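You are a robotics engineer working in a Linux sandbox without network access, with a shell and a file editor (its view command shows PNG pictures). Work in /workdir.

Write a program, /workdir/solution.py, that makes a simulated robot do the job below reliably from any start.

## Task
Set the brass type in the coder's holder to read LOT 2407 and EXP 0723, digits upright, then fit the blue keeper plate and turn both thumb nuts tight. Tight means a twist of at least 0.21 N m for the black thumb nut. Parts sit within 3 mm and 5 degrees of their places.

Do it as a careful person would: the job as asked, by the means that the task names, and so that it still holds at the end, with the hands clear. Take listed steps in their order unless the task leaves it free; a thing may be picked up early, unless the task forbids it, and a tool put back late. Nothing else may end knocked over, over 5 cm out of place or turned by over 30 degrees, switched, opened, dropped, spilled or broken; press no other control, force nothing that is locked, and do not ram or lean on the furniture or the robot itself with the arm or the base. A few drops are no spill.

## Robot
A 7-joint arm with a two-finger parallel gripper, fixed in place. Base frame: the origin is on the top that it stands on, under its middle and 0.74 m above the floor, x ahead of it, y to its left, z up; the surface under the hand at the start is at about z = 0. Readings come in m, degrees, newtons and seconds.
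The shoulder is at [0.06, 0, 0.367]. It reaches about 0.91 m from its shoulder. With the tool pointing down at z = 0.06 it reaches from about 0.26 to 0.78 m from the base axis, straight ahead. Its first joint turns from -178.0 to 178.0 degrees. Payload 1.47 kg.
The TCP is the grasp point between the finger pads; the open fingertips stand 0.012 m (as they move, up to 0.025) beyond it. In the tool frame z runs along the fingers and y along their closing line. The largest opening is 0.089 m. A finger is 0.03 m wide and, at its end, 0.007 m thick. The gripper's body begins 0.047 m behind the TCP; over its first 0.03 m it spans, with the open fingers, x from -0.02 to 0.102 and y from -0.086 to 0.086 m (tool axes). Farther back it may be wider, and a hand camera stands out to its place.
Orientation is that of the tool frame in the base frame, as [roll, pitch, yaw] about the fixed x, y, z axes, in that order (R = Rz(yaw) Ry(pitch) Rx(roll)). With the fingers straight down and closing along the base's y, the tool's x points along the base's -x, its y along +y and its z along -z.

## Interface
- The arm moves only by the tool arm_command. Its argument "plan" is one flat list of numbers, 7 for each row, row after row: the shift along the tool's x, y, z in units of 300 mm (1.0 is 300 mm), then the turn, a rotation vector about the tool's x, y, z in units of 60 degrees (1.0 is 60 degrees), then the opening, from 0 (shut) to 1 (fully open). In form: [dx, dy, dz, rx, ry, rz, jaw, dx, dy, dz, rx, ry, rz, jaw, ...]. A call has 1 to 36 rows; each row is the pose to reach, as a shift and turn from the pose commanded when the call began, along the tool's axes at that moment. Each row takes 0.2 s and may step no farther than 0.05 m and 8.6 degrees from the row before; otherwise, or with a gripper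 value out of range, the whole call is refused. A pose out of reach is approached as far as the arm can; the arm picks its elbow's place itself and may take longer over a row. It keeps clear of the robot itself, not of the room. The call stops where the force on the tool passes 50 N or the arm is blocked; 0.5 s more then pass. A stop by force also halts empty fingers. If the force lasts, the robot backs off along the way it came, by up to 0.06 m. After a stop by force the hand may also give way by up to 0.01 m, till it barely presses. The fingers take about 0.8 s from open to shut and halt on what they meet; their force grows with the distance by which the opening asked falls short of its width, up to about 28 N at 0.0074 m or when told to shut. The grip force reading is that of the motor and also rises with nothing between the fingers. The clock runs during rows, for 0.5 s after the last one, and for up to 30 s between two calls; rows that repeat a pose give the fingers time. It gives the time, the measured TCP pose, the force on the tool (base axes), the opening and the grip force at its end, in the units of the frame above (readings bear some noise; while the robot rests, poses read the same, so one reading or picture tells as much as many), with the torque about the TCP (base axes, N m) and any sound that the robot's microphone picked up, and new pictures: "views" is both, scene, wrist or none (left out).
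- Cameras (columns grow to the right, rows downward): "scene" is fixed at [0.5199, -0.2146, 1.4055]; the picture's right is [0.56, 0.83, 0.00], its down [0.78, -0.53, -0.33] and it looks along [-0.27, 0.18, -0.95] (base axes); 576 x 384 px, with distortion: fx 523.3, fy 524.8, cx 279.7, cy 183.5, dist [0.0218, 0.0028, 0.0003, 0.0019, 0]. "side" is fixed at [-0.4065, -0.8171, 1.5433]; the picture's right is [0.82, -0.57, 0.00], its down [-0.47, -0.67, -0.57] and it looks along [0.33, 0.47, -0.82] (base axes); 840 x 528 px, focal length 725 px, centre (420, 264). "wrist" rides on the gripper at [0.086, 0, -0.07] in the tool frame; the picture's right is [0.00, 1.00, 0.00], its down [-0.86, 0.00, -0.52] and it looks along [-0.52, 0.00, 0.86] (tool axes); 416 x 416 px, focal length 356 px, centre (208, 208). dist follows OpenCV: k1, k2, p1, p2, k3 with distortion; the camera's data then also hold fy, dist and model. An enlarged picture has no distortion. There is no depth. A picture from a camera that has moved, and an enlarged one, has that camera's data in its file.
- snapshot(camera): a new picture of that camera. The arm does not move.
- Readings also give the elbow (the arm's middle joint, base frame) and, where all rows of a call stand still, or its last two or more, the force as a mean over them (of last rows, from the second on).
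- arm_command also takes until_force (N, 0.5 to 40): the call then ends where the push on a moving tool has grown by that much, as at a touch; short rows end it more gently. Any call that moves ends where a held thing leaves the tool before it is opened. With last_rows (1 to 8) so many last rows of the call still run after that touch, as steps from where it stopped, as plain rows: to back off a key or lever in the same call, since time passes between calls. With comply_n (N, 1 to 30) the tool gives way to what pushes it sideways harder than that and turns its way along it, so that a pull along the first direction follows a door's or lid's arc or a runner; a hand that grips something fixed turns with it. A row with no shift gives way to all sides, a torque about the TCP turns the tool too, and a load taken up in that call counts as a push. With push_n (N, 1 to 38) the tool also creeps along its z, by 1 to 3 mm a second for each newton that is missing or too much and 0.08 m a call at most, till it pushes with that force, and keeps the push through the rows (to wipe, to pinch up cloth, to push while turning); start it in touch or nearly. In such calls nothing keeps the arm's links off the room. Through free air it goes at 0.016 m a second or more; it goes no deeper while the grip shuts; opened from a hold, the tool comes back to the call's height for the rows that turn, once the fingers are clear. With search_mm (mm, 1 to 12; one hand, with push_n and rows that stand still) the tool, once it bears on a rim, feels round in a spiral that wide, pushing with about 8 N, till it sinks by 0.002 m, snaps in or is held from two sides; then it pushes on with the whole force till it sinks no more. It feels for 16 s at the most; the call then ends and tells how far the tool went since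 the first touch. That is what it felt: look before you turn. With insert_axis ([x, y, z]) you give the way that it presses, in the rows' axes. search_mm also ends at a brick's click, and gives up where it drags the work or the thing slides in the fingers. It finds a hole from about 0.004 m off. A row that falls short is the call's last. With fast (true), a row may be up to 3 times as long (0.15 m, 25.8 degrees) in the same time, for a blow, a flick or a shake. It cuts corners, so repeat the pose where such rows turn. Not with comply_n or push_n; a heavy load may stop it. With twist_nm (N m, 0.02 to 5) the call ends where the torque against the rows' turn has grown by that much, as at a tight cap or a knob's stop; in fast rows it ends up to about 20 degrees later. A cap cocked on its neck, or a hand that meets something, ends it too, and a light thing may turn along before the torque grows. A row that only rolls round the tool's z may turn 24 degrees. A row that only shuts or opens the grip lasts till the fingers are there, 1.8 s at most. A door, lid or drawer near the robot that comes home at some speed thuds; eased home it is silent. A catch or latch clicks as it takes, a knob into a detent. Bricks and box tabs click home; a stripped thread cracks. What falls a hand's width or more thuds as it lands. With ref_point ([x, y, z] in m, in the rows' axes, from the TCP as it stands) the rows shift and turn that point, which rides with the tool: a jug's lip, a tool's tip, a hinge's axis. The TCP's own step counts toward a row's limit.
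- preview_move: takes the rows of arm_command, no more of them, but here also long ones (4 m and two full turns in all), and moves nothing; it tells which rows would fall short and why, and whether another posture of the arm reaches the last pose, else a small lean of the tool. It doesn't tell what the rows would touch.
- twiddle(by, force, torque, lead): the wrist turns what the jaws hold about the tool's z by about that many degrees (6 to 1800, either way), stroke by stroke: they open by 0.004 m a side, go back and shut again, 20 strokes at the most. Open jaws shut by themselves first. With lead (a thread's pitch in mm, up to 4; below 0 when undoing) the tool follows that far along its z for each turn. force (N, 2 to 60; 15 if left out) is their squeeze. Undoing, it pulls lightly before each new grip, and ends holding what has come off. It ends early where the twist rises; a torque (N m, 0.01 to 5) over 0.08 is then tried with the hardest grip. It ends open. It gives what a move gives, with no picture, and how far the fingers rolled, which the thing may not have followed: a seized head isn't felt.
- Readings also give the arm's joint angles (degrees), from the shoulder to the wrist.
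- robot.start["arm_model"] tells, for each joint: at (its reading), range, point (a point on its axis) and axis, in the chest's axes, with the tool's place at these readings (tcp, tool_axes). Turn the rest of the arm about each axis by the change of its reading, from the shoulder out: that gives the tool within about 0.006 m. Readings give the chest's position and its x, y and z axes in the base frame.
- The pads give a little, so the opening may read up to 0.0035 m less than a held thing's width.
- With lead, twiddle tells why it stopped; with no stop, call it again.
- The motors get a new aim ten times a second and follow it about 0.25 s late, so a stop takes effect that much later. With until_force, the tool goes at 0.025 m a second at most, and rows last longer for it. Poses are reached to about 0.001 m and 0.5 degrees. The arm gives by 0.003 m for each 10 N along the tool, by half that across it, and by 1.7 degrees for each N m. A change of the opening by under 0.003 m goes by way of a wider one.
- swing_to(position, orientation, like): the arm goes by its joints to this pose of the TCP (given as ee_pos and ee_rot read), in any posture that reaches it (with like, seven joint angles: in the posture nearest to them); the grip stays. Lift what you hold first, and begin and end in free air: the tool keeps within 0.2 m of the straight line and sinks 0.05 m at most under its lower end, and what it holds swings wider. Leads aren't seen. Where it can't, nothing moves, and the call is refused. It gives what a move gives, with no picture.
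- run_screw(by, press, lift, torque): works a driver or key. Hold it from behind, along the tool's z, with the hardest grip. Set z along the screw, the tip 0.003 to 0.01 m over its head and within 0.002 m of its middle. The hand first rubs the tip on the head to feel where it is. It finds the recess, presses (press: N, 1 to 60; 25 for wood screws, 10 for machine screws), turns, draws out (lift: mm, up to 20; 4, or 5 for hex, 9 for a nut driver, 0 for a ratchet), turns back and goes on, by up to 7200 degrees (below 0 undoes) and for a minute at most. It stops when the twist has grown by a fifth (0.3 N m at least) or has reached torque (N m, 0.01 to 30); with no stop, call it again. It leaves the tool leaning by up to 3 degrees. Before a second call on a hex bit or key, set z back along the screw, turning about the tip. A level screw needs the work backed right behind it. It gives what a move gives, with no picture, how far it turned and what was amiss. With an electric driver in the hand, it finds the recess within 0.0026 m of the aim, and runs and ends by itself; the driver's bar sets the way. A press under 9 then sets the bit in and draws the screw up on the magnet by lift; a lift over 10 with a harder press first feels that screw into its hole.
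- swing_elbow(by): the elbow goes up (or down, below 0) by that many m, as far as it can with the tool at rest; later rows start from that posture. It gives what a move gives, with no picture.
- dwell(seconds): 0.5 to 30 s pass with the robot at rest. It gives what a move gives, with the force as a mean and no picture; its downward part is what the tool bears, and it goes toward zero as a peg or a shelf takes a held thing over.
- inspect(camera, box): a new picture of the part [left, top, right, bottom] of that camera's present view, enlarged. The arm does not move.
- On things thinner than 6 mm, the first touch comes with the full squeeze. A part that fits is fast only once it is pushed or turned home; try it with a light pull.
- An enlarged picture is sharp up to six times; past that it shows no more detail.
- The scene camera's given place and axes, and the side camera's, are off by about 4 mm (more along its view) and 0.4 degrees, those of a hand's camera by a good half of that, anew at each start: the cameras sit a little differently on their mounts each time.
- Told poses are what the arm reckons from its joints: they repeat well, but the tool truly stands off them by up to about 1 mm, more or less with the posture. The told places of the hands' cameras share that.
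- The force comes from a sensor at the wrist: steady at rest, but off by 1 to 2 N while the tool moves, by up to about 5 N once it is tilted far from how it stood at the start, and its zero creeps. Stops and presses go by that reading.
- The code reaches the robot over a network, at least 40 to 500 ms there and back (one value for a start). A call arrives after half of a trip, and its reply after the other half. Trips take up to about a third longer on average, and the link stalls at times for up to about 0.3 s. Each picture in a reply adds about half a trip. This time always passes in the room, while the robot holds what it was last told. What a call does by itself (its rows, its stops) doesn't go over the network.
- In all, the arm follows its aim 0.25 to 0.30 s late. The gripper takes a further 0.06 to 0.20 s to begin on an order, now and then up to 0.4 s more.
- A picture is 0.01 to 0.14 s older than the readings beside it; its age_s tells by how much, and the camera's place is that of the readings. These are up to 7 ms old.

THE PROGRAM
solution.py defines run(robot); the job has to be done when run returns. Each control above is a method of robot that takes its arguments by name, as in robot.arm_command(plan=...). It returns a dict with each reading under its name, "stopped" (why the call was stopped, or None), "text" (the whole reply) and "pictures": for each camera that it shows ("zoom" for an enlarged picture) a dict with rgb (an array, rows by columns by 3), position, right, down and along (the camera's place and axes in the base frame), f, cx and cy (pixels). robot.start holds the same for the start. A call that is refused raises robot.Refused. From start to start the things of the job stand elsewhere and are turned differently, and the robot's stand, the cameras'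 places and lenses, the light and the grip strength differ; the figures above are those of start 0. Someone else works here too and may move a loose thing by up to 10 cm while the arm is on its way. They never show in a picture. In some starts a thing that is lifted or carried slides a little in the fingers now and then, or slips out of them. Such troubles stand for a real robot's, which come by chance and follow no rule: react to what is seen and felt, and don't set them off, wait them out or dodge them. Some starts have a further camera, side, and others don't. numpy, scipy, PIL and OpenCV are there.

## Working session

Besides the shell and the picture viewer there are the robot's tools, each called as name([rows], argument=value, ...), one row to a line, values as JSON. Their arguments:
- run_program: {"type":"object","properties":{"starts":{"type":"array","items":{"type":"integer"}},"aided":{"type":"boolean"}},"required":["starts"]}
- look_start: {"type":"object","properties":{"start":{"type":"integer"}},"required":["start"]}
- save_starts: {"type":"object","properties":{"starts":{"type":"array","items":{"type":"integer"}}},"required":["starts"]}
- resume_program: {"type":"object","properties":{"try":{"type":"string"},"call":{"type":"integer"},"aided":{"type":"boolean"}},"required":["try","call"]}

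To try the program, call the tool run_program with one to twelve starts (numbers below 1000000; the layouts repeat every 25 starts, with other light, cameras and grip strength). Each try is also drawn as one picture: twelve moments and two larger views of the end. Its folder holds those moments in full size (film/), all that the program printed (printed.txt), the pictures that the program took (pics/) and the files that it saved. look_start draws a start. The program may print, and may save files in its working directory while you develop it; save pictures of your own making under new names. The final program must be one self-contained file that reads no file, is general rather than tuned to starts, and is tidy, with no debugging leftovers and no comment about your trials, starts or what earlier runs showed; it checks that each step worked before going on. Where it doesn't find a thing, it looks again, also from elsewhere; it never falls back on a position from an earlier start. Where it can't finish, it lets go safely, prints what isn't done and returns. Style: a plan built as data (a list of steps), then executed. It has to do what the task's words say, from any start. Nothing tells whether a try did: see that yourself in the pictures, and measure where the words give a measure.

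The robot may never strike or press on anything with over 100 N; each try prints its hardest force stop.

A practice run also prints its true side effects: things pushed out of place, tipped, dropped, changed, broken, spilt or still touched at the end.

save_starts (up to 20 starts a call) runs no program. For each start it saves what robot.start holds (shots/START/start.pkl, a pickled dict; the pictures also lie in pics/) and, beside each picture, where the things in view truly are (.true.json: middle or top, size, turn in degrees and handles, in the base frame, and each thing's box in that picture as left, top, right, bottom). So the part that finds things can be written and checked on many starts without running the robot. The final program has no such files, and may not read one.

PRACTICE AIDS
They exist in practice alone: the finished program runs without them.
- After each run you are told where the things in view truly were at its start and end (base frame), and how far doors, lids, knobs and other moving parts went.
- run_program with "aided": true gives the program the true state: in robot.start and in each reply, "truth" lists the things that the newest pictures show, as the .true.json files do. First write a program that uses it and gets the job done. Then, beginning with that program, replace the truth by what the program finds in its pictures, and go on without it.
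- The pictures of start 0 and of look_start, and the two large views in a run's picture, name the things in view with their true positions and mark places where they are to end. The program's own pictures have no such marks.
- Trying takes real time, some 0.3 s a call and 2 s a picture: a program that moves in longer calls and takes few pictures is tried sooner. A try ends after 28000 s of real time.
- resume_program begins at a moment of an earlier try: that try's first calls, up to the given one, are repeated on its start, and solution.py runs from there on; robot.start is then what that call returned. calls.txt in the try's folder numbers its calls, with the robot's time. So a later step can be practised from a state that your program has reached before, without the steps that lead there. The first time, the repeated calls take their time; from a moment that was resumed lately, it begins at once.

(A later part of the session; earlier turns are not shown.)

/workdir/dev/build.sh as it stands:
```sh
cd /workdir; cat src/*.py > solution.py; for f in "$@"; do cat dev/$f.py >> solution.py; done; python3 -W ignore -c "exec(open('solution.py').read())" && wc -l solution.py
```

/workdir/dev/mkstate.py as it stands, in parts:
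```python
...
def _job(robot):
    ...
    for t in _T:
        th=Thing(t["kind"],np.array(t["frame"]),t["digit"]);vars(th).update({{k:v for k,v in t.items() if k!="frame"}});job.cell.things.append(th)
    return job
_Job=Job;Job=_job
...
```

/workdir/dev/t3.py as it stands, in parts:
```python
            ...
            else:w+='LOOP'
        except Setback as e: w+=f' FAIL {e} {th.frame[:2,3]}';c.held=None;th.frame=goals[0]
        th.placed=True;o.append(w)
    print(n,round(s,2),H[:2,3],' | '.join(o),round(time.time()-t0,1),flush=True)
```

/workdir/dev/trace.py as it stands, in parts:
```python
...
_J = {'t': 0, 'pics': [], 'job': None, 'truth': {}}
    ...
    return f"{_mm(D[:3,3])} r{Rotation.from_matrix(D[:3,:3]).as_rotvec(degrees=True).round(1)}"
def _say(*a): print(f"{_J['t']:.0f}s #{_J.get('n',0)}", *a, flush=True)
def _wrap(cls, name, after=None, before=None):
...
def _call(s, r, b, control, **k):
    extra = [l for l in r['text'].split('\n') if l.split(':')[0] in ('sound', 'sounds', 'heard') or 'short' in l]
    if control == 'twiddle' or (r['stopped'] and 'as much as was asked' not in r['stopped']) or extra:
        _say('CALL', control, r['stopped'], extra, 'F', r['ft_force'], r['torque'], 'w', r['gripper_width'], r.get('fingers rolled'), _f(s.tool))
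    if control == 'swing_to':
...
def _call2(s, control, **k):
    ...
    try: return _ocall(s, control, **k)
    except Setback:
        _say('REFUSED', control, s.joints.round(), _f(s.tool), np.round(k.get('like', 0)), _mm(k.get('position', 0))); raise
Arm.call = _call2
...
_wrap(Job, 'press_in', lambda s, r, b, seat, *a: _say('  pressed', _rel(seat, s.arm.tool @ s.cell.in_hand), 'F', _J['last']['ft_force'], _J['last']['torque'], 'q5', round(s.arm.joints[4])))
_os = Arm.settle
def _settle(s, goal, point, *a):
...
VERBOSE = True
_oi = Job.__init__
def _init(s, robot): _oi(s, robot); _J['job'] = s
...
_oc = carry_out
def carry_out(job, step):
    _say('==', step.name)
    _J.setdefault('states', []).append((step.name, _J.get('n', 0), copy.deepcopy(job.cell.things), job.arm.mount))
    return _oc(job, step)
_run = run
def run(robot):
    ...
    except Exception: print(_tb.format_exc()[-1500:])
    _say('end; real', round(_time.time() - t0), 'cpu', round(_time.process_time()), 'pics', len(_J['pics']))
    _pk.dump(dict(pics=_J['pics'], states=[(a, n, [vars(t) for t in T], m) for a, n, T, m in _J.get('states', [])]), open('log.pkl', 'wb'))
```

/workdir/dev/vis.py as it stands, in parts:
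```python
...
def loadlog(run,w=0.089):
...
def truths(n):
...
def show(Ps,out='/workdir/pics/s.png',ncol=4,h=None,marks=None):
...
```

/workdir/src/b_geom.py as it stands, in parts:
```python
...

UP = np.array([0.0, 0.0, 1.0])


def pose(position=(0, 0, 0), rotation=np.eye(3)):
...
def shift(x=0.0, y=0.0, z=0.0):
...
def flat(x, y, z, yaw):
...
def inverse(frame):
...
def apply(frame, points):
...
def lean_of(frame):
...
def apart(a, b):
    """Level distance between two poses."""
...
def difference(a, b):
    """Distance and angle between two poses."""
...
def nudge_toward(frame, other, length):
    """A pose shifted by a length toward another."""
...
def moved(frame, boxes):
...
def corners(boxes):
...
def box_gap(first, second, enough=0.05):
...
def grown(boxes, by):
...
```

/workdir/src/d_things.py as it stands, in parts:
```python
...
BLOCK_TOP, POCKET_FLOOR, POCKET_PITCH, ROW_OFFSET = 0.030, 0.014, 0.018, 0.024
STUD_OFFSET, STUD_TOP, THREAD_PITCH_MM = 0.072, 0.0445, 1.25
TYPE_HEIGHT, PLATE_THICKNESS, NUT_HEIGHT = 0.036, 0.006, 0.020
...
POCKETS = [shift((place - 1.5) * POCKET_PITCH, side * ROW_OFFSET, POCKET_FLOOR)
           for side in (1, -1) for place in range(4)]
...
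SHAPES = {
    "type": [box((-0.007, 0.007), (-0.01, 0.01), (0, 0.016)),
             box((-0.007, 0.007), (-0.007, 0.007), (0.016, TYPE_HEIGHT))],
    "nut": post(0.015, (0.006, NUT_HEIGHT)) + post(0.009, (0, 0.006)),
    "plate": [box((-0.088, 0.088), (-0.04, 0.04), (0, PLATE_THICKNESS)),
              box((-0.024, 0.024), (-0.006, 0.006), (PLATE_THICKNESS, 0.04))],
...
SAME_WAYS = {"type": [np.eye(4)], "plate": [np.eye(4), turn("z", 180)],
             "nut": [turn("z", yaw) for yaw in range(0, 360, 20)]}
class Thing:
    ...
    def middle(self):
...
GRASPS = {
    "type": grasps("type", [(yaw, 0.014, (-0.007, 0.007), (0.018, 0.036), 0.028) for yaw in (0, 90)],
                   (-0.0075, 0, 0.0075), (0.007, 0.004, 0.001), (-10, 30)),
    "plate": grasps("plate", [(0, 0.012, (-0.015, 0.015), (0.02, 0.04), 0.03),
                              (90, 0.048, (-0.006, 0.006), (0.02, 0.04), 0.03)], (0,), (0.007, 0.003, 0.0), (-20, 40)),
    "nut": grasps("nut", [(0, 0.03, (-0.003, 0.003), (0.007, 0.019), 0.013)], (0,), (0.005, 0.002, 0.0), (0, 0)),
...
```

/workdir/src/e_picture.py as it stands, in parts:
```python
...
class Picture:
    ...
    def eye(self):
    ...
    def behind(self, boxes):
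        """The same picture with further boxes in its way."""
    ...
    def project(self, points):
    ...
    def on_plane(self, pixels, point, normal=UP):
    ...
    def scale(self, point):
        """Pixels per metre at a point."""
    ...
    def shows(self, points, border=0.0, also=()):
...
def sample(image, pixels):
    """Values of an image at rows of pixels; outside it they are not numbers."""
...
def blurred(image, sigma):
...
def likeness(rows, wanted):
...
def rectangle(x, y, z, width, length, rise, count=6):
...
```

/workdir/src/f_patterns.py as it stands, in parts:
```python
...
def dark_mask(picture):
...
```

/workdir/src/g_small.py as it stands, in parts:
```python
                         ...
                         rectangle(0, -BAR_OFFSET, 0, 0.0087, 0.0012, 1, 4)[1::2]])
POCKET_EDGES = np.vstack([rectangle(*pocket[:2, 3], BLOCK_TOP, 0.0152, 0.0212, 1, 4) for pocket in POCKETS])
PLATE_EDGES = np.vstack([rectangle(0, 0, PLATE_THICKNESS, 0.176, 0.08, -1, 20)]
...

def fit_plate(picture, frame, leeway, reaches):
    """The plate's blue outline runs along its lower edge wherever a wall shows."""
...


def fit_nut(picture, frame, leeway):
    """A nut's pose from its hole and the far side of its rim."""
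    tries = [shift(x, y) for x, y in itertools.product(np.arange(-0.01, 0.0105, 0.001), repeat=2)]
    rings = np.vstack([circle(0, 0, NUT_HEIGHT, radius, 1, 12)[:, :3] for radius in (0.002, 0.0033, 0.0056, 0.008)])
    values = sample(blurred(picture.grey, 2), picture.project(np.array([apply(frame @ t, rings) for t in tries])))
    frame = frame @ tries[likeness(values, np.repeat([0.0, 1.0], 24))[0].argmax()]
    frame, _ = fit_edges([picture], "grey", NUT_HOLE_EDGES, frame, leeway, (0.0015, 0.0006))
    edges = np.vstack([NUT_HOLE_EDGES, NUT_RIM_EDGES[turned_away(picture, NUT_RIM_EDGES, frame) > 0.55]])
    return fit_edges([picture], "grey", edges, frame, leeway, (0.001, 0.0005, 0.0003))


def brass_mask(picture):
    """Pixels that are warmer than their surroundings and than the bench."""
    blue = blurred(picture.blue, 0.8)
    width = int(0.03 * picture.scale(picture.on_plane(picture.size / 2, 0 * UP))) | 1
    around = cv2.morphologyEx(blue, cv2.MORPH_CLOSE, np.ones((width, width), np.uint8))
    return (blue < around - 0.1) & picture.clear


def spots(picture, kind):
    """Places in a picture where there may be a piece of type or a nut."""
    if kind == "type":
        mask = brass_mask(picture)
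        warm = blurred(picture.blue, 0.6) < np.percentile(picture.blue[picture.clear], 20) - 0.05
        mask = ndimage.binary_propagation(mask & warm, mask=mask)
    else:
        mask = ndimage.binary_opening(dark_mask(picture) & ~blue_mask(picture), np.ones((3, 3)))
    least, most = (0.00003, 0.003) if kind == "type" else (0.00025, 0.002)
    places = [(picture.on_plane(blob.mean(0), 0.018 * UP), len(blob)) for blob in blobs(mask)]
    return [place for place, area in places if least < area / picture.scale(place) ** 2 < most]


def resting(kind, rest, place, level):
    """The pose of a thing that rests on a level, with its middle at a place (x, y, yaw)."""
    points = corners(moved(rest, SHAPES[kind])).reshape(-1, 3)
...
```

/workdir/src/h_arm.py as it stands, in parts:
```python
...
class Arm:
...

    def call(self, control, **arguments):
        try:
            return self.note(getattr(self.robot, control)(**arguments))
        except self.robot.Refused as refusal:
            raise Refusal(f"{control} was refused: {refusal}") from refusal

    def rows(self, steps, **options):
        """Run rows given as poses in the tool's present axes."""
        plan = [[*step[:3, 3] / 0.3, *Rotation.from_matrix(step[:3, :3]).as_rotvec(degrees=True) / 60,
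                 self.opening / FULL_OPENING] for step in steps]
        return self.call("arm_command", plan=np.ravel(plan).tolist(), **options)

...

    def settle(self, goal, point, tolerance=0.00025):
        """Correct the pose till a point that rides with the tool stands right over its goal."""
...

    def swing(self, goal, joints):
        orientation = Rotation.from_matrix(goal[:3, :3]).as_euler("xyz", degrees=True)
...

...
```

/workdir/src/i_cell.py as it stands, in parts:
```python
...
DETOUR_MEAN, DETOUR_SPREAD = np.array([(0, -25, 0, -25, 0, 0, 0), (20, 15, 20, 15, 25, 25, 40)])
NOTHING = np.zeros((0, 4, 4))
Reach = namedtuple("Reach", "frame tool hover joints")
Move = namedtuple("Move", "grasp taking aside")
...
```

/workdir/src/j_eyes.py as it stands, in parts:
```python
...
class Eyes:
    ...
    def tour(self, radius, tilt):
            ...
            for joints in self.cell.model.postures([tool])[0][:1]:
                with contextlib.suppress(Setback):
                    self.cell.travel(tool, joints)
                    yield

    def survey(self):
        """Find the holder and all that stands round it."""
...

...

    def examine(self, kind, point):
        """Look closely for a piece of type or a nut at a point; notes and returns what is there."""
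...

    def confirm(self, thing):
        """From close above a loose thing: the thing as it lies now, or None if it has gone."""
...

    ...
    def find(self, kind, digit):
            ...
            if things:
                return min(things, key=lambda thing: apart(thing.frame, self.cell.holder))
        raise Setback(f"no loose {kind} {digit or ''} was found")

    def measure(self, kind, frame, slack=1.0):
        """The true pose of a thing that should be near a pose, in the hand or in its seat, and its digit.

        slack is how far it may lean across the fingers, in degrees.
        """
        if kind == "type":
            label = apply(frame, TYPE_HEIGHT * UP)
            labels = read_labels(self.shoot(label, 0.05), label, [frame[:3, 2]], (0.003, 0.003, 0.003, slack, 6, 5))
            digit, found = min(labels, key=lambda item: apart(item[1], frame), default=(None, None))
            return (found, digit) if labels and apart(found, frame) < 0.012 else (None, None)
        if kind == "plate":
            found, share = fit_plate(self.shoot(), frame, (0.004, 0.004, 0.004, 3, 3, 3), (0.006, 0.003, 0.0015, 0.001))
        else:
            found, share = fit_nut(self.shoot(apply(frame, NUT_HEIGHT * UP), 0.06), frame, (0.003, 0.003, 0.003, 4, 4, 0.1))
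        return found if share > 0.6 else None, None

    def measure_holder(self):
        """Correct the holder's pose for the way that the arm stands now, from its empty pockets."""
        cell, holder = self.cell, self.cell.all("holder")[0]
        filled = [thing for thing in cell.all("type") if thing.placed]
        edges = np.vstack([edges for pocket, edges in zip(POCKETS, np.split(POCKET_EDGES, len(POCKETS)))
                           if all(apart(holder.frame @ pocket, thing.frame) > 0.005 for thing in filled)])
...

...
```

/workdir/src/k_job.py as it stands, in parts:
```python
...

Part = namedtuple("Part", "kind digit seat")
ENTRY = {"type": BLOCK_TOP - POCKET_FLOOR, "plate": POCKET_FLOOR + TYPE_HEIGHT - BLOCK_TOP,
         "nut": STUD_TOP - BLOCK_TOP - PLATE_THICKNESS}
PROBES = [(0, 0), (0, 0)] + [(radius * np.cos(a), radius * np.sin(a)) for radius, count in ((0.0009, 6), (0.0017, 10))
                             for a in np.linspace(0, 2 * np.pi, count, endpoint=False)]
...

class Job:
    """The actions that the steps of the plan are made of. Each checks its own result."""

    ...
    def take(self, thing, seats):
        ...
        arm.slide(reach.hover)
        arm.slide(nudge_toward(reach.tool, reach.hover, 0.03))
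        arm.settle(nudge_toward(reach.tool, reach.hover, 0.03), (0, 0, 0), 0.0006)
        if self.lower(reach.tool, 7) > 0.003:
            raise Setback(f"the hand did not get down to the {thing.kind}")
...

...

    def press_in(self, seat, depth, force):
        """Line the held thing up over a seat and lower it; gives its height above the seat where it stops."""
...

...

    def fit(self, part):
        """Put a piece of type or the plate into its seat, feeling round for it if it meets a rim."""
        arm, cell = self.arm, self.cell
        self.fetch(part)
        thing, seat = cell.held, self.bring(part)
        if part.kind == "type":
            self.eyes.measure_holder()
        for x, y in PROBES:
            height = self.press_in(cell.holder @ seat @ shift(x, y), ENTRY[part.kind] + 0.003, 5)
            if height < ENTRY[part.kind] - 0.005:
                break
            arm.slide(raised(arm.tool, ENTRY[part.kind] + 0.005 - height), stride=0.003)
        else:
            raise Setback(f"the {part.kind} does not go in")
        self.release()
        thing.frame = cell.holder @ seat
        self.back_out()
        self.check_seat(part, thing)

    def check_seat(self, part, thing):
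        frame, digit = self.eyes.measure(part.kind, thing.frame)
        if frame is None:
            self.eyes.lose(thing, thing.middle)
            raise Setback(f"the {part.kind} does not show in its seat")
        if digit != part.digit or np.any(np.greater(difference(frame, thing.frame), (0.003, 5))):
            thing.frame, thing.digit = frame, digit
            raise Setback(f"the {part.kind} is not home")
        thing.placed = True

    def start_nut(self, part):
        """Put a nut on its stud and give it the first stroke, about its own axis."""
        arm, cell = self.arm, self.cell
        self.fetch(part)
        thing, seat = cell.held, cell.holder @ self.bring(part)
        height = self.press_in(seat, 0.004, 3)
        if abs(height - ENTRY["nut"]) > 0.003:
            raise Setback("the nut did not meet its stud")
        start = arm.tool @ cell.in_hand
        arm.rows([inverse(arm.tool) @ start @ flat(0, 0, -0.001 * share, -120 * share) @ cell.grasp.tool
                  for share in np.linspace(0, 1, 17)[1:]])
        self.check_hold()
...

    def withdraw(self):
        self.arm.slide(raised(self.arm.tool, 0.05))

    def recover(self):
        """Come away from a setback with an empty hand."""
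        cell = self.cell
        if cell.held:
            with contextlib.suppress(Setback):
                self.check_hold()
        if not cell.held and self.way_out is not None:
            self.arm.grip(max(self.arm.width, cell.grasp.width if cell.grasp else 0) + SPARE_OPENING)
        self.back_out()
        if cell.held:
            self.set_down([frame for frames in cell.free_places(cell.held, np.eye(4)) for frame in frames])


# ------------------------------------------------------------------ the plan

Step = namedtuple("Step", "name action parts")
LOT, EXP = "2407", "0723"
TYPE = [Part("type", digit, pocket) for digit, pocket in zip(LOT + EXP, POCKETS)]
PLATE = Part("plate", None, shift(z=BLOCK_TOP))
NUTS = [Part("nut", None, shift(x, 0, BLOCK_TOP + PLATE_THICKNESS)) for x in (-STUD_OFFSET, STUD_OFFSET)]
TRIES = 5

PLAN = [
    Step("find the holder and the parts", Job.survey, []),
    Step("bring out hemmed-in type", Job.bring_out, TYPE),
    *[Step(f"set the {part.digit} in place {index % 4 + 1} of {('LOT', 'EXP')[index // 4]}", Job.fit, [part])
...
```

```bash
cd /workdir && cat > /tmp/ed.py <<'E'
import re
def sub(f,a,b,n=1):
    f='/workdir/src/'+f;s=open(f).read()
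    assert s.count(a)>=1,(f,a[:60])
    assert n!=1 or s.count(a)==1,('many',f,a[:60])
    open(f,'w').write(s.replace(a,b))
def between(f,a,b,new):
    "replace from the start of a up to (not including) b"
    f='/workdir/src/'+f;s=open(f).read();i=s.index(a);j=s.index(b,i+1) if b else len(s)
    open(f,'w').write(s[:i]+new+s[j:])
E
cp /tmp/ed.py dev/ed.py; cat > /tmp/a.py <<'E'
exec(open('/workdir/dev/ed.py').read())
sub('g_small.py','''POCKET_EDGES = ''','''FOOT_EDGES = rectangle(0, 0, 0.0002, 0.0136, 0.0196, 1, 12)
POCKET_EDGES = ''')
between('g_small.py','def fit_plate(','def fit_nut(','''def fit_type(picture, frame, leeway, hiding):
    """The label and the near edge of the foot together tell how a piece of type leans."""
    edges = np.vstack([LABEL_EDGES + (0, 0, TYPE_HEIGHT, 0, 0, 0), FOOT_EDGES[turned_away(picture, FOOT_EDGES, frame) < -0.15]])
    return fit_edges([picture], "pale", edges, frame, leeway, (0.0012, 0.0006, 0.0003), hiding)[0]


def fit_plate(picture, frame, leeway, reaches, hiding=NOTHING):
    """The plate's blue outline runs along its lower edge wherever a wall shows."""
    edges = PLATE_EDGES.copy()
    edges[turned_away(picture, edges, frame) > 0, 2] = 0
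    hiding = np.concatenate([hiding, moved(frame, grown(SHAPES["plate"][1:], 0.001))])
    return fit_edges([picture], "blue", edges, frame, leeway, reaches, hiding)


''')
between('g_small.py','def fit_nut(','def spots(','''def fit_nut(picture, frame, leeway):
    """The pose of a nut that has its black face up, from the hole and the far side of the rim."""
    def rings(frames, radii):
        points = np.vstack([circle(0, 0, NUT_HEIGHT, radius, 1, 12)[:, :3] for radius in radii])
        return sample(blurred(picture.grey, 2), picture.project(np.array([apply(frame, points) for frame in frames])))

    tries = [frame @ shift(x, y) for x, y in itertools.product(np.arange(-0.012, 0.0125, 0.001), repeat=2)]
    frame = tries[likeness(rings(tries, (0.002, 0.0033, 0.0056, 0.008)), np.repeat([0.0, 1.0], 24))[0].argmax()]
    frame, _ = fit_edges([picture], "grey", NUT_HOLE_EDGES, frame, leeway, (0.0015, 0.0006))
    edges = np.vstack([NUT_HOLE_EDGES, NUT_RIM_EDGES[turned_away(picture, NUT_RIM_EDGES, frame) > 0.55]])
    frame, share = fit_edges([picture], "grey", edges, frame, leeway, (0.001, 0.0005, 0.0003))
    inner, outer = np.median(rings([frame], (0.0065, 0.0115)).reshape(2, -1), axis=1)
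    return frame, share if 0.75 * outer < inner < 1.3 * outer else 0.0


def filled(picture, image, width):
    """The image with its low patches filled in, up to a width on the bench."""
    pixels = int(width * picture.scale(picture.on_plane(picture.size / 2, 0 * UP))) | 1
    return cv2.morphologyEx(image, cv2.MORPH_CLOSE, np.ones((pixels, pixels), np.uint8))


def brass_mask(picture):
    """Pixels that are warmer than their surroundings."""
    blue = blurred(picture.blue, 0.8)
    return (blue < filled(picture, blue, 0.03) - 0.1) & picture.clear


def black_mask(picture):
    """Pixels that are much darker than their surroundings and have no colour."""
    grey = blurred(picture.grey, 0.8)
    return (grey < 0.6 * filled(picture, grey, 0.05)) & ~blue_mask(picture) & ~brass_mask(picture) & picture.clear


''')
sub('g_small.py','ndimage.binary_opening(dark_mask(picture) & ~blue_mask(picture), np.ones((3, 3)))','ndimage.binary_opening(black_mask(picture), np.ones((3, 3)))')
sub('g_small.py','''    mask = ndimage.binary_fill_holes(ndimage.binary_closing(brass_mask(picture), iterations=2)) \\
        if kind == "type" else dark_mask(picture)
''','''    mask = ndimage.binary_closing((brass_mask if kind == "type" else black_mask)(picture), iterations=2)
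    mask = ndimage.binary_fill_holes(mask) if kind == "type" else mask
''')
sub('i_cell.py','NOTHING = np.zeros((0, 4, 4))\n','')
sub('b_geom.py','UP = np.array([0.0, 0.0, 1.0])\n','UP = np.array([0.0, 0.0, 1.0])\nNOTHING = np.zeros((0, 4, 4))\n')
between('j_eyes.py','    def examine(','    def confirm(','''    def standing_nut(self, picture, point):
        """The nut near a point, if it stands with its black face up."""
        frame, share = fit_nut(picture, pose(point - 0.018 * UP), (0.003, 0.003, 0.0005, 0.1, 0.1, 0.1))
        return [Thing("nut", frame)] if share > 0.75 else []

    def examine(self, kind, point):
        """Look closely for a piece of type or a nut at a point; notes and returns what is there."""
        cell, level = self.cell, self.cell.level_at(point)
        picture, point = self.shoot(point, 0.075), np.append(point[:2], level + 0.018)
        placed = [thing for thing in cell.all(kind) if thing.placed]
        seen = (self.standing_type if kind == "type" else self.standing_nut)(picture, point)
        seen = [thing for thing in seen if all(apart(thing.frame, other.frame) > 0.007 for other in placed)]
        if not seen:
            others = [thing for thing in cell.all(kind) if thing.placed or apart(pose(thing.middle), pose(point)) > 0.016]
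            frame, overlap = fit_outline(picture.behind(cell.boxes(others)), kind, point, level)
            if overlap > 0.75 and box_gap(moved(frame, SHAPES[kind]), cell.boxes(cell.all("holder"))) > -0.004:
                seen = [Thing(kind, frame)]
            elif overlap > 0.4 and kind == "type":
                seen = [Thing("clutter", shift(*Thing(kind, frame).middle[:2], level))]
        covered = [point[:2]] + [thing.middle[:2] for thing in seen]
        for old in cell.loose(kind, "clutter"):
            if np.linalg.norm(covered - old.middle[:2], axis=1).min() < 0.012:
                cell.things.remove(old)
        cell.things += seen
        return min(seen, key=lambda thing: np.linalg.norm(thing.middle - point), default=None)

''')
sub('j_eyes.py','''key=lambda thing: apart(thing.frame, self.cell.holder))''','''key=lambda thing: (lean_of(thing.frame) > 45, apart(thing.frame, self.cell.holder)))''')
between('j_eyes.py','    def measure(','    def measure_holder(','''    def measure(self, kind, frame, slack=1.0):
        """The true pose of a thing that should be near a pose, in the hand or in its seat, and its digit.

        slack is how far it may lean across the fingers, in degrees.
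        """
        cell = self.cell
        if kind == "type":
            picture, leeway = self.shoot(apply(frame, 0.022 * UP), 0.065), (0.003, 0.003, 0.003, slack, 6, 5)
            labels = read_labels(picture, apply(frame, TYPE_HEIGHT * UP), [frame[:3, 2]], leeway)
            digit, found = min(labels, key=lambda item: apart(item[1], frame), default=(None, None))
            if not labels or apart(found, frame) > 0.012:
                return None, None
            return fit_type(picture, found, leeway, cell.boxes(cell.all("holder"))), digit
        if kind == "plate":
            hiding = grown(cell.boxes(cell.all("type")), 0.001)
            found, share = fit_plate(self.shoot(), frame, (0.004, 0.004, 0.004, 3, 3, 3), (0.006, 0.003, 0.0015, 0.001), hiding)
        else:
            found, share = fit_nut(self.shoot(apply(frame, NUT_HEIGHT * UP), 0.06), frame, (0.003, 0.003, 0.003, 4, 4, 0.1))
        return found if share > 0.6 else None, None

''')
E
python3 /tmp/a.py; cat > dev/tn.py <<'E'
exec(open('/workdir/dev/vis.py').read())
def rel(A,B):
    D=inverse(A)@B;return np.append(D[:3,3]*1e3,Rotation.from_matrix(D[:3,:3]).as_rotvec(degrees=True)).round(1)
for n in (16,18,3,9,22,5):
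    L=loadlog(f'007_start{n}');T=truths(n);N=[np.array(t['centre']) for t in T if 'nut' in t['name']];o=[]
    for P in L:
        if 'nut' in P.tag:
            c=P.on_plane(P.size/2,.01*UP);t=min(N,key=lambda t:np.linalg.norm(c[:2]-t[:2]))
            F,s=fit_nut(P,pose(t*(1,1,0)+(.006,-.005,0)),(.003,.003,.0005,.1,.1,.1));G,q=fit_outline(P,'nut',t,0)
            o.append(f"{s:.2f} {((F[:2,3]-t[:2])*1e3).round()} out {q:.2f} l{lean_of(G):.0f}")
    S=[s for P in L if P.tag=='wide' for s in spots(P,'nut') if np.linalg.norm(s)<.9]
    print(n,o,'hits',[sum(np.linalg.norm(s[:2]-c[:2])<.015 for s in S) for c in N],'of',len(S))
P,S=load('013_start12')
for i in (91,92,94,95,97,99):
    p=P[i];c=p.on_plane(p.size/2,.01*UP);F,s=fit_nut(p,pose(c*(1,1,0)),(.003,.003,.0005,.1,.1,.1));G,q=fit_outline(p,'nut',c,0);print(i,round(s,2),F[:3,3],round(q,2),lean_of(G).round(),G[:3,3])
T=[Thing(t['kind'],t['frame']) for t in S[-1][2]];H=T[0].frame;hid=grown(np.concatenate([t.boxes for t in T if t.kind=='type']),.001)
for way in SAME_WAYS['plate']:
  for h in (NOTHING,hid):
    g=H@PLATE.seat@way;F,s=fit_plate(P[90],g,(0.004,0.004,0.004,3,3,3),(0.006,0.003,0.0015,0.001),h);print(rel(g,F),s)
show([P[90],P[90],P[89]],ncol=3,marks=[apply(F,PLATE_EDGES[:,:3]),apply(g,PLATE_EDGES[:,:3]),None])
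E
python3 -W ignore dev/tn.py
```

```text
16 ['0.78 [0. 2.] out 0.93 l0', '0.94 [0. 3.] out 0.93 l0'] hits [np.int64(3), np.int64(4)] of 19
18 ['0.97 [ 4. -1.] out 0.91 l0', '1.00 [3. 0.] out 0.93 l0'] hits [np.int64(3), np.int64(2)] of 19
3 ['1.00 [ 0. -3.] out 0.85 l0', '0.88 [-0. -2.] out 0.93 l0'] hits [np.int64(3), np.int64(3)] of 37
9 ['0.00 [ 1. -5.] out 0.84 l90', '1.00 [ 2. -3.] out 0.85 l0'] hits [np.int64(2), np.int64(4)] of 13Traceback (most recent call last):
  File "/workdir/dev/tn.py", line 10, in <module>
    o.append(f"{s:.2f} {((F[:2,3]-t[:2])*1e3).round()} out {q:.2f} l{lean_of(G):.0f}")
                                                                     ~~~~~~~^^^
  File "<string>", line 65, in lean_of
TypeError: 'NoneType' object is not subscriptable
```

View /workdir/pics/s.png

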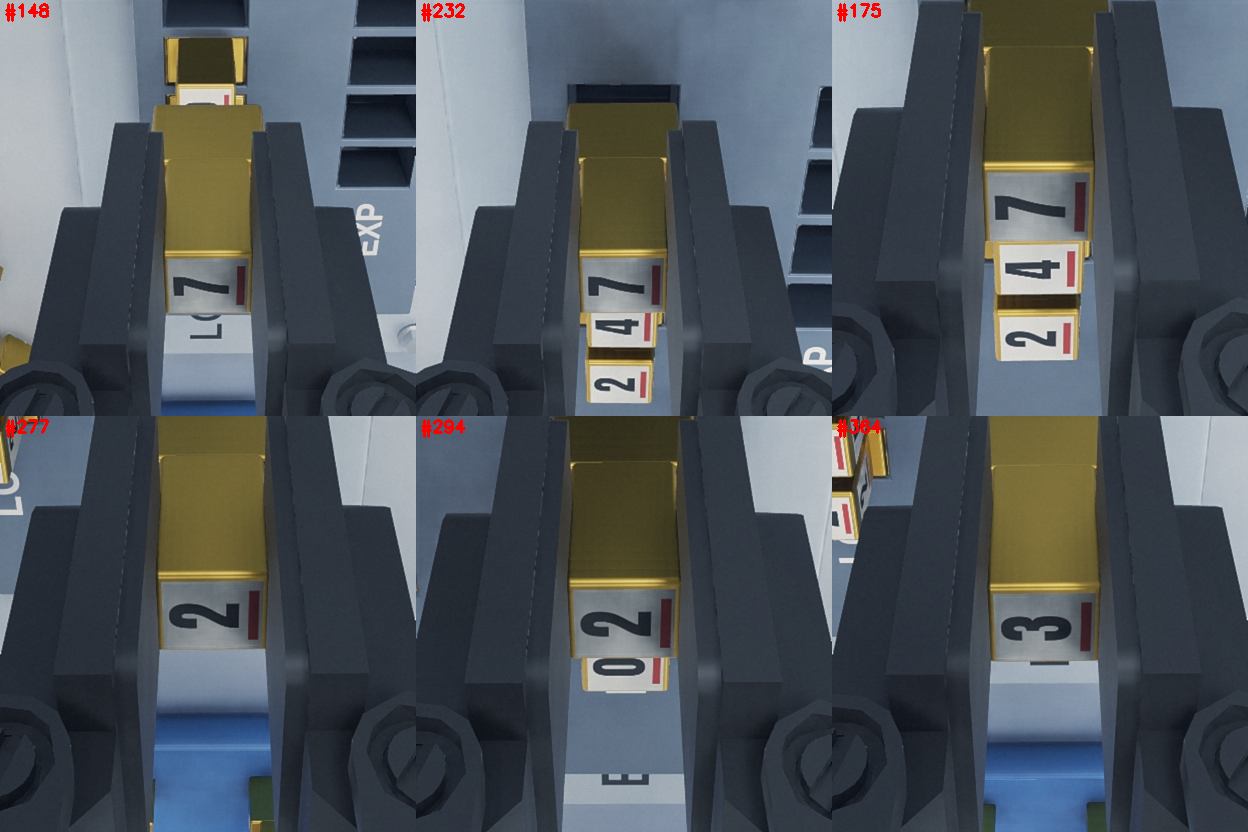

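```bash
cd /workdir && python3 - <<'E'
s=open('dev/tn.py').read()
s=s.replace("l{lean_of(G):.0f}\")","l{lean_of(G) if q else -1:.0f}\");P.n=n;BAD+=[P]*int(s<.8)").replace("for n in (16,","BAD=[]\nfor n in (16,")
s=s.replace("show([P[90],P[90],P[89]],ncol=3,marks=[apply(F,PLATE_EDGES[:,:3]),apply(g,PLATE_EDGES[:,:3]),None])","show([P[90],P[90]]+BAD,ncol=3,marks=[apply(F,PLATE_EDGES[:,:3]),apply(g,PLATE_EDGES[:,:3])]+[None]*9)")
open('dev/tn.py','w').write(s)
E
python3 -W ignore dev/tn.py | tail -n +5
```

```text
22 ['0.00 [ -6. -17.] out 0.00 l-1', '0.91 [-4.  0.] out 0.93 l0'] hits [np.int64(5), np.int64(4)] of 27
5 ['0.00 [ -6. -17.] out 0.00 l-1', '0.94 [ 0. -5.] out 0.78 l0'] hits [np.int64(4), np.int64(3)] of 23
91 0.89 [ 0.5949 -0.3637 -0.0001] 0.78 0.0 [ 0.5935 -0.3614  0.    ]
92 0.97 [ 0.6213 -0.4611 -0.    ] 0.92 0.0 [ 0.6218 -0.4609  0.    ]
94 0.46 [ 0.5832 -0.3847 -0.    ] 0.82 90.0 [ 0.5942 -0.3553  0.0144]
95 1.0 [ 0.5198 -0.3856  0.0001] 0.92 0.0 [ 0.5197 -0.3846  0.    ]
97 0.98 [ 0.5945 -0.3631  0.0001] 0.93 0.0 [ 0.5946 -0.3631  0.    ]
99 0.89 [ 0.5943 -0.3631 -0.0001] 0.92 0.0 [ 0.5948 -0.3634  0.    ]
[ 2.6 -0.2  0.4  0.5  2.2  0. ] 0.6475409836065574
[-0.3 -0.1  0.9 -0.5  0.7  0.1] 0.896551724137931
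[-2.6  0.2  0.4 -0.5 -2.2  0. ] 0.6475409836065574
[ 0.3  0.1  0.9  0.5 -0.7  0.1] 0.896551724137931
```

View /workdir/pics/s.png

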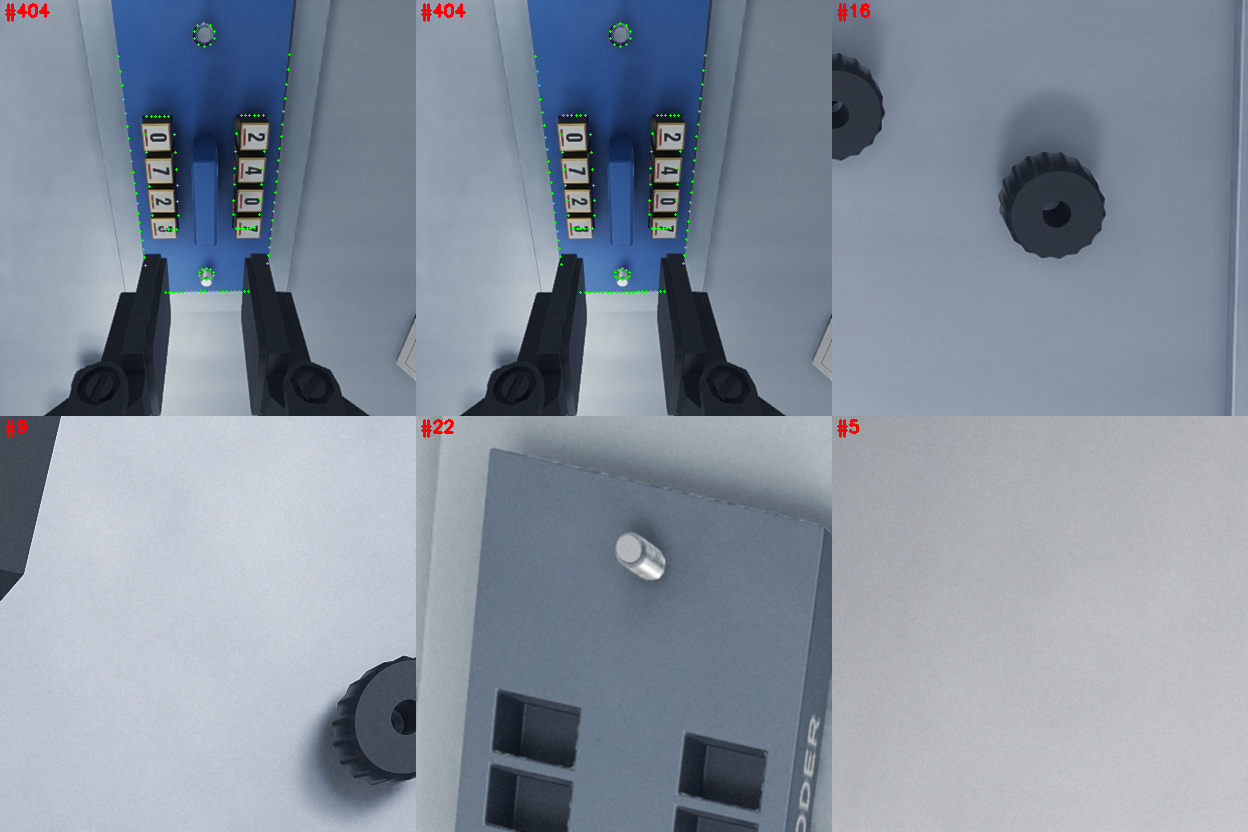

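```bash
cd /workdir && cat > /tmp/a.py <<'E'
exec(open('/workdir/dev/ed.py').read())
sub('j_eyes.py','''            if overlap > 0.75 and box_gap(moved(frame, SHAPES[kind]), cell.boxes(cell.all("holder"))) > -0.004:
                seen = [Thing(kind, frame)]
            elif overlap > 0.4 and kind == "type":
                seen = [Thing("clutter", shift(*Thing(kind, frame).middle[:2], level))]
''','''            thing = Thing(kind, frame)
            if overlap > (0.4 if kind == "type" else 0.75) and box_gap(thing.boxes, cell.boxes(cell.all("holder"))) > -0.006:
                sure = overlap > 0.75 and picture.shows(corners(thing.boxes).reshape(-1, 3)).mean() > 0.9
                seen = [thing if sure else Thing("clutter", shift(*thing.middle[:2], level))]
''')
sub('j_eyes.py','return [Thing("nut", frame)] if share > 0.75 else []','return [Thing("nut", frame)] if share > 0.7 else []')
between('h_arm.py','    def call(','    def rows(','''    def call(self, control, **arguments):
        try:
            reply = self.note(getattr(self.robot, control)(**arguments))
        except self.robot.Refused as refusal:
            raise Refusal(f"{control} was refused: {refusal}") from refusal
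        if "left the tool" in (reply["stopped"] or ""):
            raise Setback("the held thing slipped out of the fingers")
        return reply

''')
between('h_arm.py','    def settle(','    def swing(','''    def settle(self, goal, point=(0, 0, 0)):
        """Correct the pose till a point that rides with the tool stands right over its goal."""
        for _ in range(5):
            miss = apply(goal, point) - apply(self.tool, point)
            if np.linalg.norm(miss[:2]) < 0.0005 and abs(miss[2]) < 0.001 and difference(goal, self.tool)[1] < 0.6:
                return
            self.slide(goal, share=0.6)

''')
between('k_job.py','PROBES = ','class Job','''SEARCH_WIDTHS_MM = (2, 2, 3, 4)
WANTED_TWIST = 0.36


''')
sub('k_job.py','''        arm.slide(nudge_toward(reach.tool, reach.hover, 0.03))
        arm.settle(nudge_toward(reach.tool, reach.hover, 0.03), (0, 0, 0), 0.0006)
''','''        arm.slide(nudge_toward(reach.tool, reach.hover, 0.03))
        arm.settle(nudge_toward(reach.tool, reach.hover, 0.03))
''')
between('k_job.py','    def press_in(','    def survey(','''    def height_over(self, seat):
        return (inverse(seat) @ self.arm.tool @ self.cell.in_hand)[2, 3]

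    def press_in(self, seat, depth, force):
        """Line the held thing up over a seat and lower it to a depth below its entry, or till it touches."""
        arm, cell = self.arm, self.cell
        self.measure_grasp()
        if not cell.reach(cell.held, seat, cell.grasp, cell.obstacles(), seating=True, least=0.0003):
            raise Setback(f"the {cell.held.kind} has slid too far in the fingers")
        entry = raised(seat, ENTRY[cell.held.kind] + 0.003) @ cell.grasp.tool
        arm.slide(entry, stride=0.01, until_force=15)
        arm.settle(entry, cell.in_hand[:3, 3])
        arm.slide(raised(arm.tool, -0.003 - depth), stride=0.002, until_force=force)
        self.check_hold()

    def leave(self, part, frame):
        """Let go of the held thing in its seat."""
        self.fitted[part.name] = self.cell.held
        self.cell.held.frame, self.cell.held.placed = frame, True
        self.release()

    def in_seat(self, part):
        thing = self.fitted.get(part.name)
        return thing if thing and thing.placed else None

    def check_seat(self, part, highest=0.0):
        """Make sure by eye that a part sits in its seat, no higher than given; tells its height there."""
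        thing = self.fitted[part.name]
        frame, digit = self.eyes.measure(part.kind, thing.frame)
        thing.placed = False
        if frame is None:
            self.eyes.lose(thing, thing.middle)
            raise Setback(f"{part.name} does not show in its seat")
        height = frame[2, 3] - part.seat[2, 3]
        distance, angle = difference(frame, raised(thing.frame, frame[2, 3] - thing.frame[2, 3]))
        if digit != part.digit or height > highest + 0.0045 or distance > 0.004 or angle > 6:
            thing.frame, thing.digit = frame, digit
            raise Setback(f"{part.name} is not home")
        thing.placed = True
        return height

''')
between('k_job.py','    def fit(','    def withdraw(','''    def fit(self, part):
        """Put a piece of type or the plate into its seat, feeling round for it if it meets a rim."""
        arm, cell, entry = self.arm, self.cell, ENTRY[part.kind]
        self.fetch(part)
        seat = self.bring(part)
        if part.kind == "type":
            self.eyes.measure_holder()
        seat = cell.holder @ seat
        for width in SEARCH_WIDTHS_MM:
            self.press_in(seat, entry + 0.002, 6)
            if entry / 2 < self.height_over(seat) < entry + 0.003:
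                arm.rows([np.eye(4)] * 2, push_n=8, search_mm=width, insert_axis=(-arm.tool[2, :3]).tolist())
            if self.height_over(seat) < entry / 2:
                break
            arm.slide(raised(arm.tool, 0.008), stride=0.003)
        else:
            raise Setback(f"{part.name} does not go in")
        arm.slide(raised(arm.tool, -max(self.height_over(seat), 0)), stride=0.002, until_force=6)
        self.leave(part, seat)
        self.back_out()
        self.check_seat(part)

    def proofread(self, *parts):
        """Read the whole text once more; a piece that is not right is set afresh."""
        for part in parts:
            if not self.in_seat(part):
                self.fit(part)
        if not self.cell.look_at(apply(self.cell.holder, 0.05 * UP), distances=(0.24, 0.3, 0.38)):
            raise Setback("the text cannot be seen")
        for part in parts:
            self.check_seat(part)

    def start_nut(self, part):
        """Put a nut on its stud and give it the first stroke, about its own axis."""
        arm, cell = self.arm, self.cell
        self.fetch(part)
        seat = cell.holder @ self.bring(part)
        self.press_in(seat, 0.004, 3)
        if abs(self.height_over(seat) - ENTRY["nut"]) > 0.003:
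            raise Setback(f"{part.name} did not meet its stud")
        start = arm.tool @ cell.in_hand
        arm.rows([inverse(arm.tool) @ start @ flat(0, 0, -0.001 * share, -120 * share) @ cell.grasp.tool
                  for share in np.linspace(0, 1, 17)[1:]])
        self.check_hold()
        self.leave(part, raised(seat, ENTRY["nut"] - 0.001))

    def tighten(self, part):
        """Run a nut down its stud till it bears on the plate and the wrist has felt the wanted twist."""
        arm, cell = self.arm, self.cell
        if not self.in_seat(part):
            self.start_nut(part)
        nut, grasp = self.in_seat(part), next(grasp for grasp in GRASPS["nut"] if grasp.final)
        reach = next(iter(cell.reaches(nut, self.seats(part), grasp, seating=True)), None)
        if not reach:
            raise Setback(f"there is no room to turn {part.name}")
        if self.way_out is None or joint_span(reach.joints * (1, 1, 1, 1, 1, 1, 0), arm.joints * (1, 1, 1, 1, 1, 1, 0)) > 25:
            self.back_out()
            arm.grip(grasp.width + SPARE_OPENING)
            cell.travel(reach.hover, reach.joints)
        self.way_out, twisted = reach.hover, False
        for _ in range(7):
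            height = self.check_seat(part, ENTRY["nut"])
            nut.frame = raised(reach.frame, height)
            if twisted and height < 0.0025:
                self.way_out = raised(arm.tool, HOVER)
                return self.back_out()
            arm.slide(nut.frame @ grasp.tool)
            arm.settle(nut.frame @ grasp.tool)
            reply = arm.call("twiddle", by=900, lead=THREAD_PITCH_MM, torque=WANTED_TWIST)
            arm.opening, twisted = arm.width, "rose to the torque" in (reply["stopped"] or "")
        raise Setback(f"{part.name} does not come tight")

''')
between('k_job.py','    def recover(','# ----','''    def recover(self):
        """Come away from a setback with an empty hand."""
        cell = self.cell
        if cell.held:
            with contextlib.suppress(Setback):
                self.check_hold()
        if not cell.held and self.way_out is not None and self.arm.opening == 0:
            self.arm.grip(self.arm.width + SPARE_OPENING)
        self.back_out()
        if cell.held:
            self.set_down([frame for frames in cell.free_places(cell.held, np.eye(4)) for frame in frames])

    def let_go(self):
        """Give up: leave what is held on a free place, or else gently on whatever lies below it."""
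        with contextlib.suppress(Setback):
            self.recover()
        if self.cell.held:
            with contextlib.suppress(Setback):
                self.way_out = self.arm.tool
                self.lower(raised(self.arm.tool, -self.height_over(np.eye(4))), 3)
                self.release()
                self.back_out()


''')
sub('k_job.py','Part = namedtuple("Part", "kind digit seat")','Part = namedtuple("Part", "name kind digit seat")')
between('k_job.py','TYPE = [Part','def carry_out','''PLACES = [f"place {place} of {row}" for row in ("LOT", "EXP") for place in (1, 2, 3, 4)]
TYPE = [Part(f"the {digit} in {place}", "type", digit, pocket) for digit, place, pocket in zip(LOT + EXP, PLACES, POCKETS)]
PLATE = Part("the keeper plate", "plate", None, shift(z=BLOCK_TOP))
NUTS = [Part(f"the {side} thumb nut", "nut", None, shift(x, 0, BLOCK_TOP + PLATE_THICKNESS))
        for side, x in (("left", -STUD_OFFSET), ("right", STUD_OFFSET))]
TRIES = 7

PLAN = [
    Step("find the holder and the parts", Job.survey, []),
    Step("bring out hemmed-in type", Job.bring_out, TYPE),
    *[Step(f"set {part.name}", Job.fit, [part]) for part in TYPE],
    Step("read the text over", Job.proofread, TYPE),
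    Step(f"fit {PLATE.name}", Job.fit, [PLATE]),
    *[Step(f"tighten {part.name}", Job.tighten, [part]) for part in NUTS],
    Step("take the hand clear", Job.withdraw, []),
]


''')
sub('k_job.py','''            with contextlib.suppress(Setback):
                job.recover()
            print("Not''','''            job.let_go()
            print("Not''')
E
python3 /tmp/a.py
python3 - <<'E'
s=open('/workdir/dev/trace.py').read()
i=s.index('_os = Arm.settle');j=s.index('_oi = Job.__init__')
s=s[:i]+s[j:]
s=s.replace("if control == 'twiddle' or (","if control == 'twiddle' or 'search_mm' in k or (")
s=s.replace("_say('CALL', control, r['stopped'],","_say('CALL', control, 'search' * ('search_mm' in k), (r['stopped'] or '')[:110],")
s=s.replace("""    except Setback:
        _say('REFUSED', control,""","""    except Setback as e:
        _say('RAISED', str(e)[:150], control,""")
s=s.replace("copy.deepcopy(job.cell.things), job.arm.mount))","copy.deepcopy(job.cell.things), job.arm.mount))\n    for nm, t in job.fitted.items(): t.name = nm\n    _J['states'][-1] = (step.name, _J.get('n', 0), copy.deepcopy(job.cell.things), job.arm.mount)")
s=s.replace("def _say(*a): print(f\"{_J['t']:.0f}s #{_J.get('n',0)}\", *a, flush=True)","_LOG = []\ndef _say(*a): _LOG.append(' '.join(map(str, (f\"{_J['t']:.0f}s #{_J.get('n',0)}\", *a))))\n_print = print\ndef print(*a, **k): _say('>>', *a); _print(*a, **k)")
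s=s.replace("    _say('end; real',","    print('end; real',")
s=s.replace("    _pk.dump(","    open('trace.txt', 'w').write('\\n'.join(_LOG) + '\\n')\n    _pk.dump(")
open('/workdir/dev/trace.py','w').write(s)
s=open('/workdir/dev/mkstate.py').read()
s=s.replace("job.cell.things.append(th)","job.cell.things.append(th)\n        if 'name' in t: job.fitted[t['name']]=th")
open('/workdir/dev/mkstate.py','w').write(s)
E
sh dev/build.sh trace; sed -n 1,60p runs/013_start12/calls.txt | cut -c1-150 | tail -8; grep -n "left the tool" -r runs/*/printed.txt | head -3 | cut -c1-250
```

```text
1731 solution.py
53 61.0 s snapshot
54 61.2 s inspect
55 61.7 s inspect
56 63.4 s inspect
57 65.0 s inspect
58 67.1 s arm_command
59 70.3 s swing_to
60 73.0 s swing_to
runs/012_start1/printed.txt:14:108s #93 CALL arm_command stopped in row 5: the held thing left the tool; the commanded pose is now the measured one [] F [-0.2, 0.1, 0.0] [-0.01, -0.04, -0.02] w 0.0 None [472.9 -34.6 120.2] y-135.3 l179.8
runs/013_start1/printed.txt:24:138s #116 CALL swing_to the held thing left the tool; the commanded pose is now the measured one [] F [-0.5, -1.5, 0.3] [0.14, -0.03, 0.0] w 0.0 None [ 618.3 -125.2  122.5] y30.4 l179.7
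```

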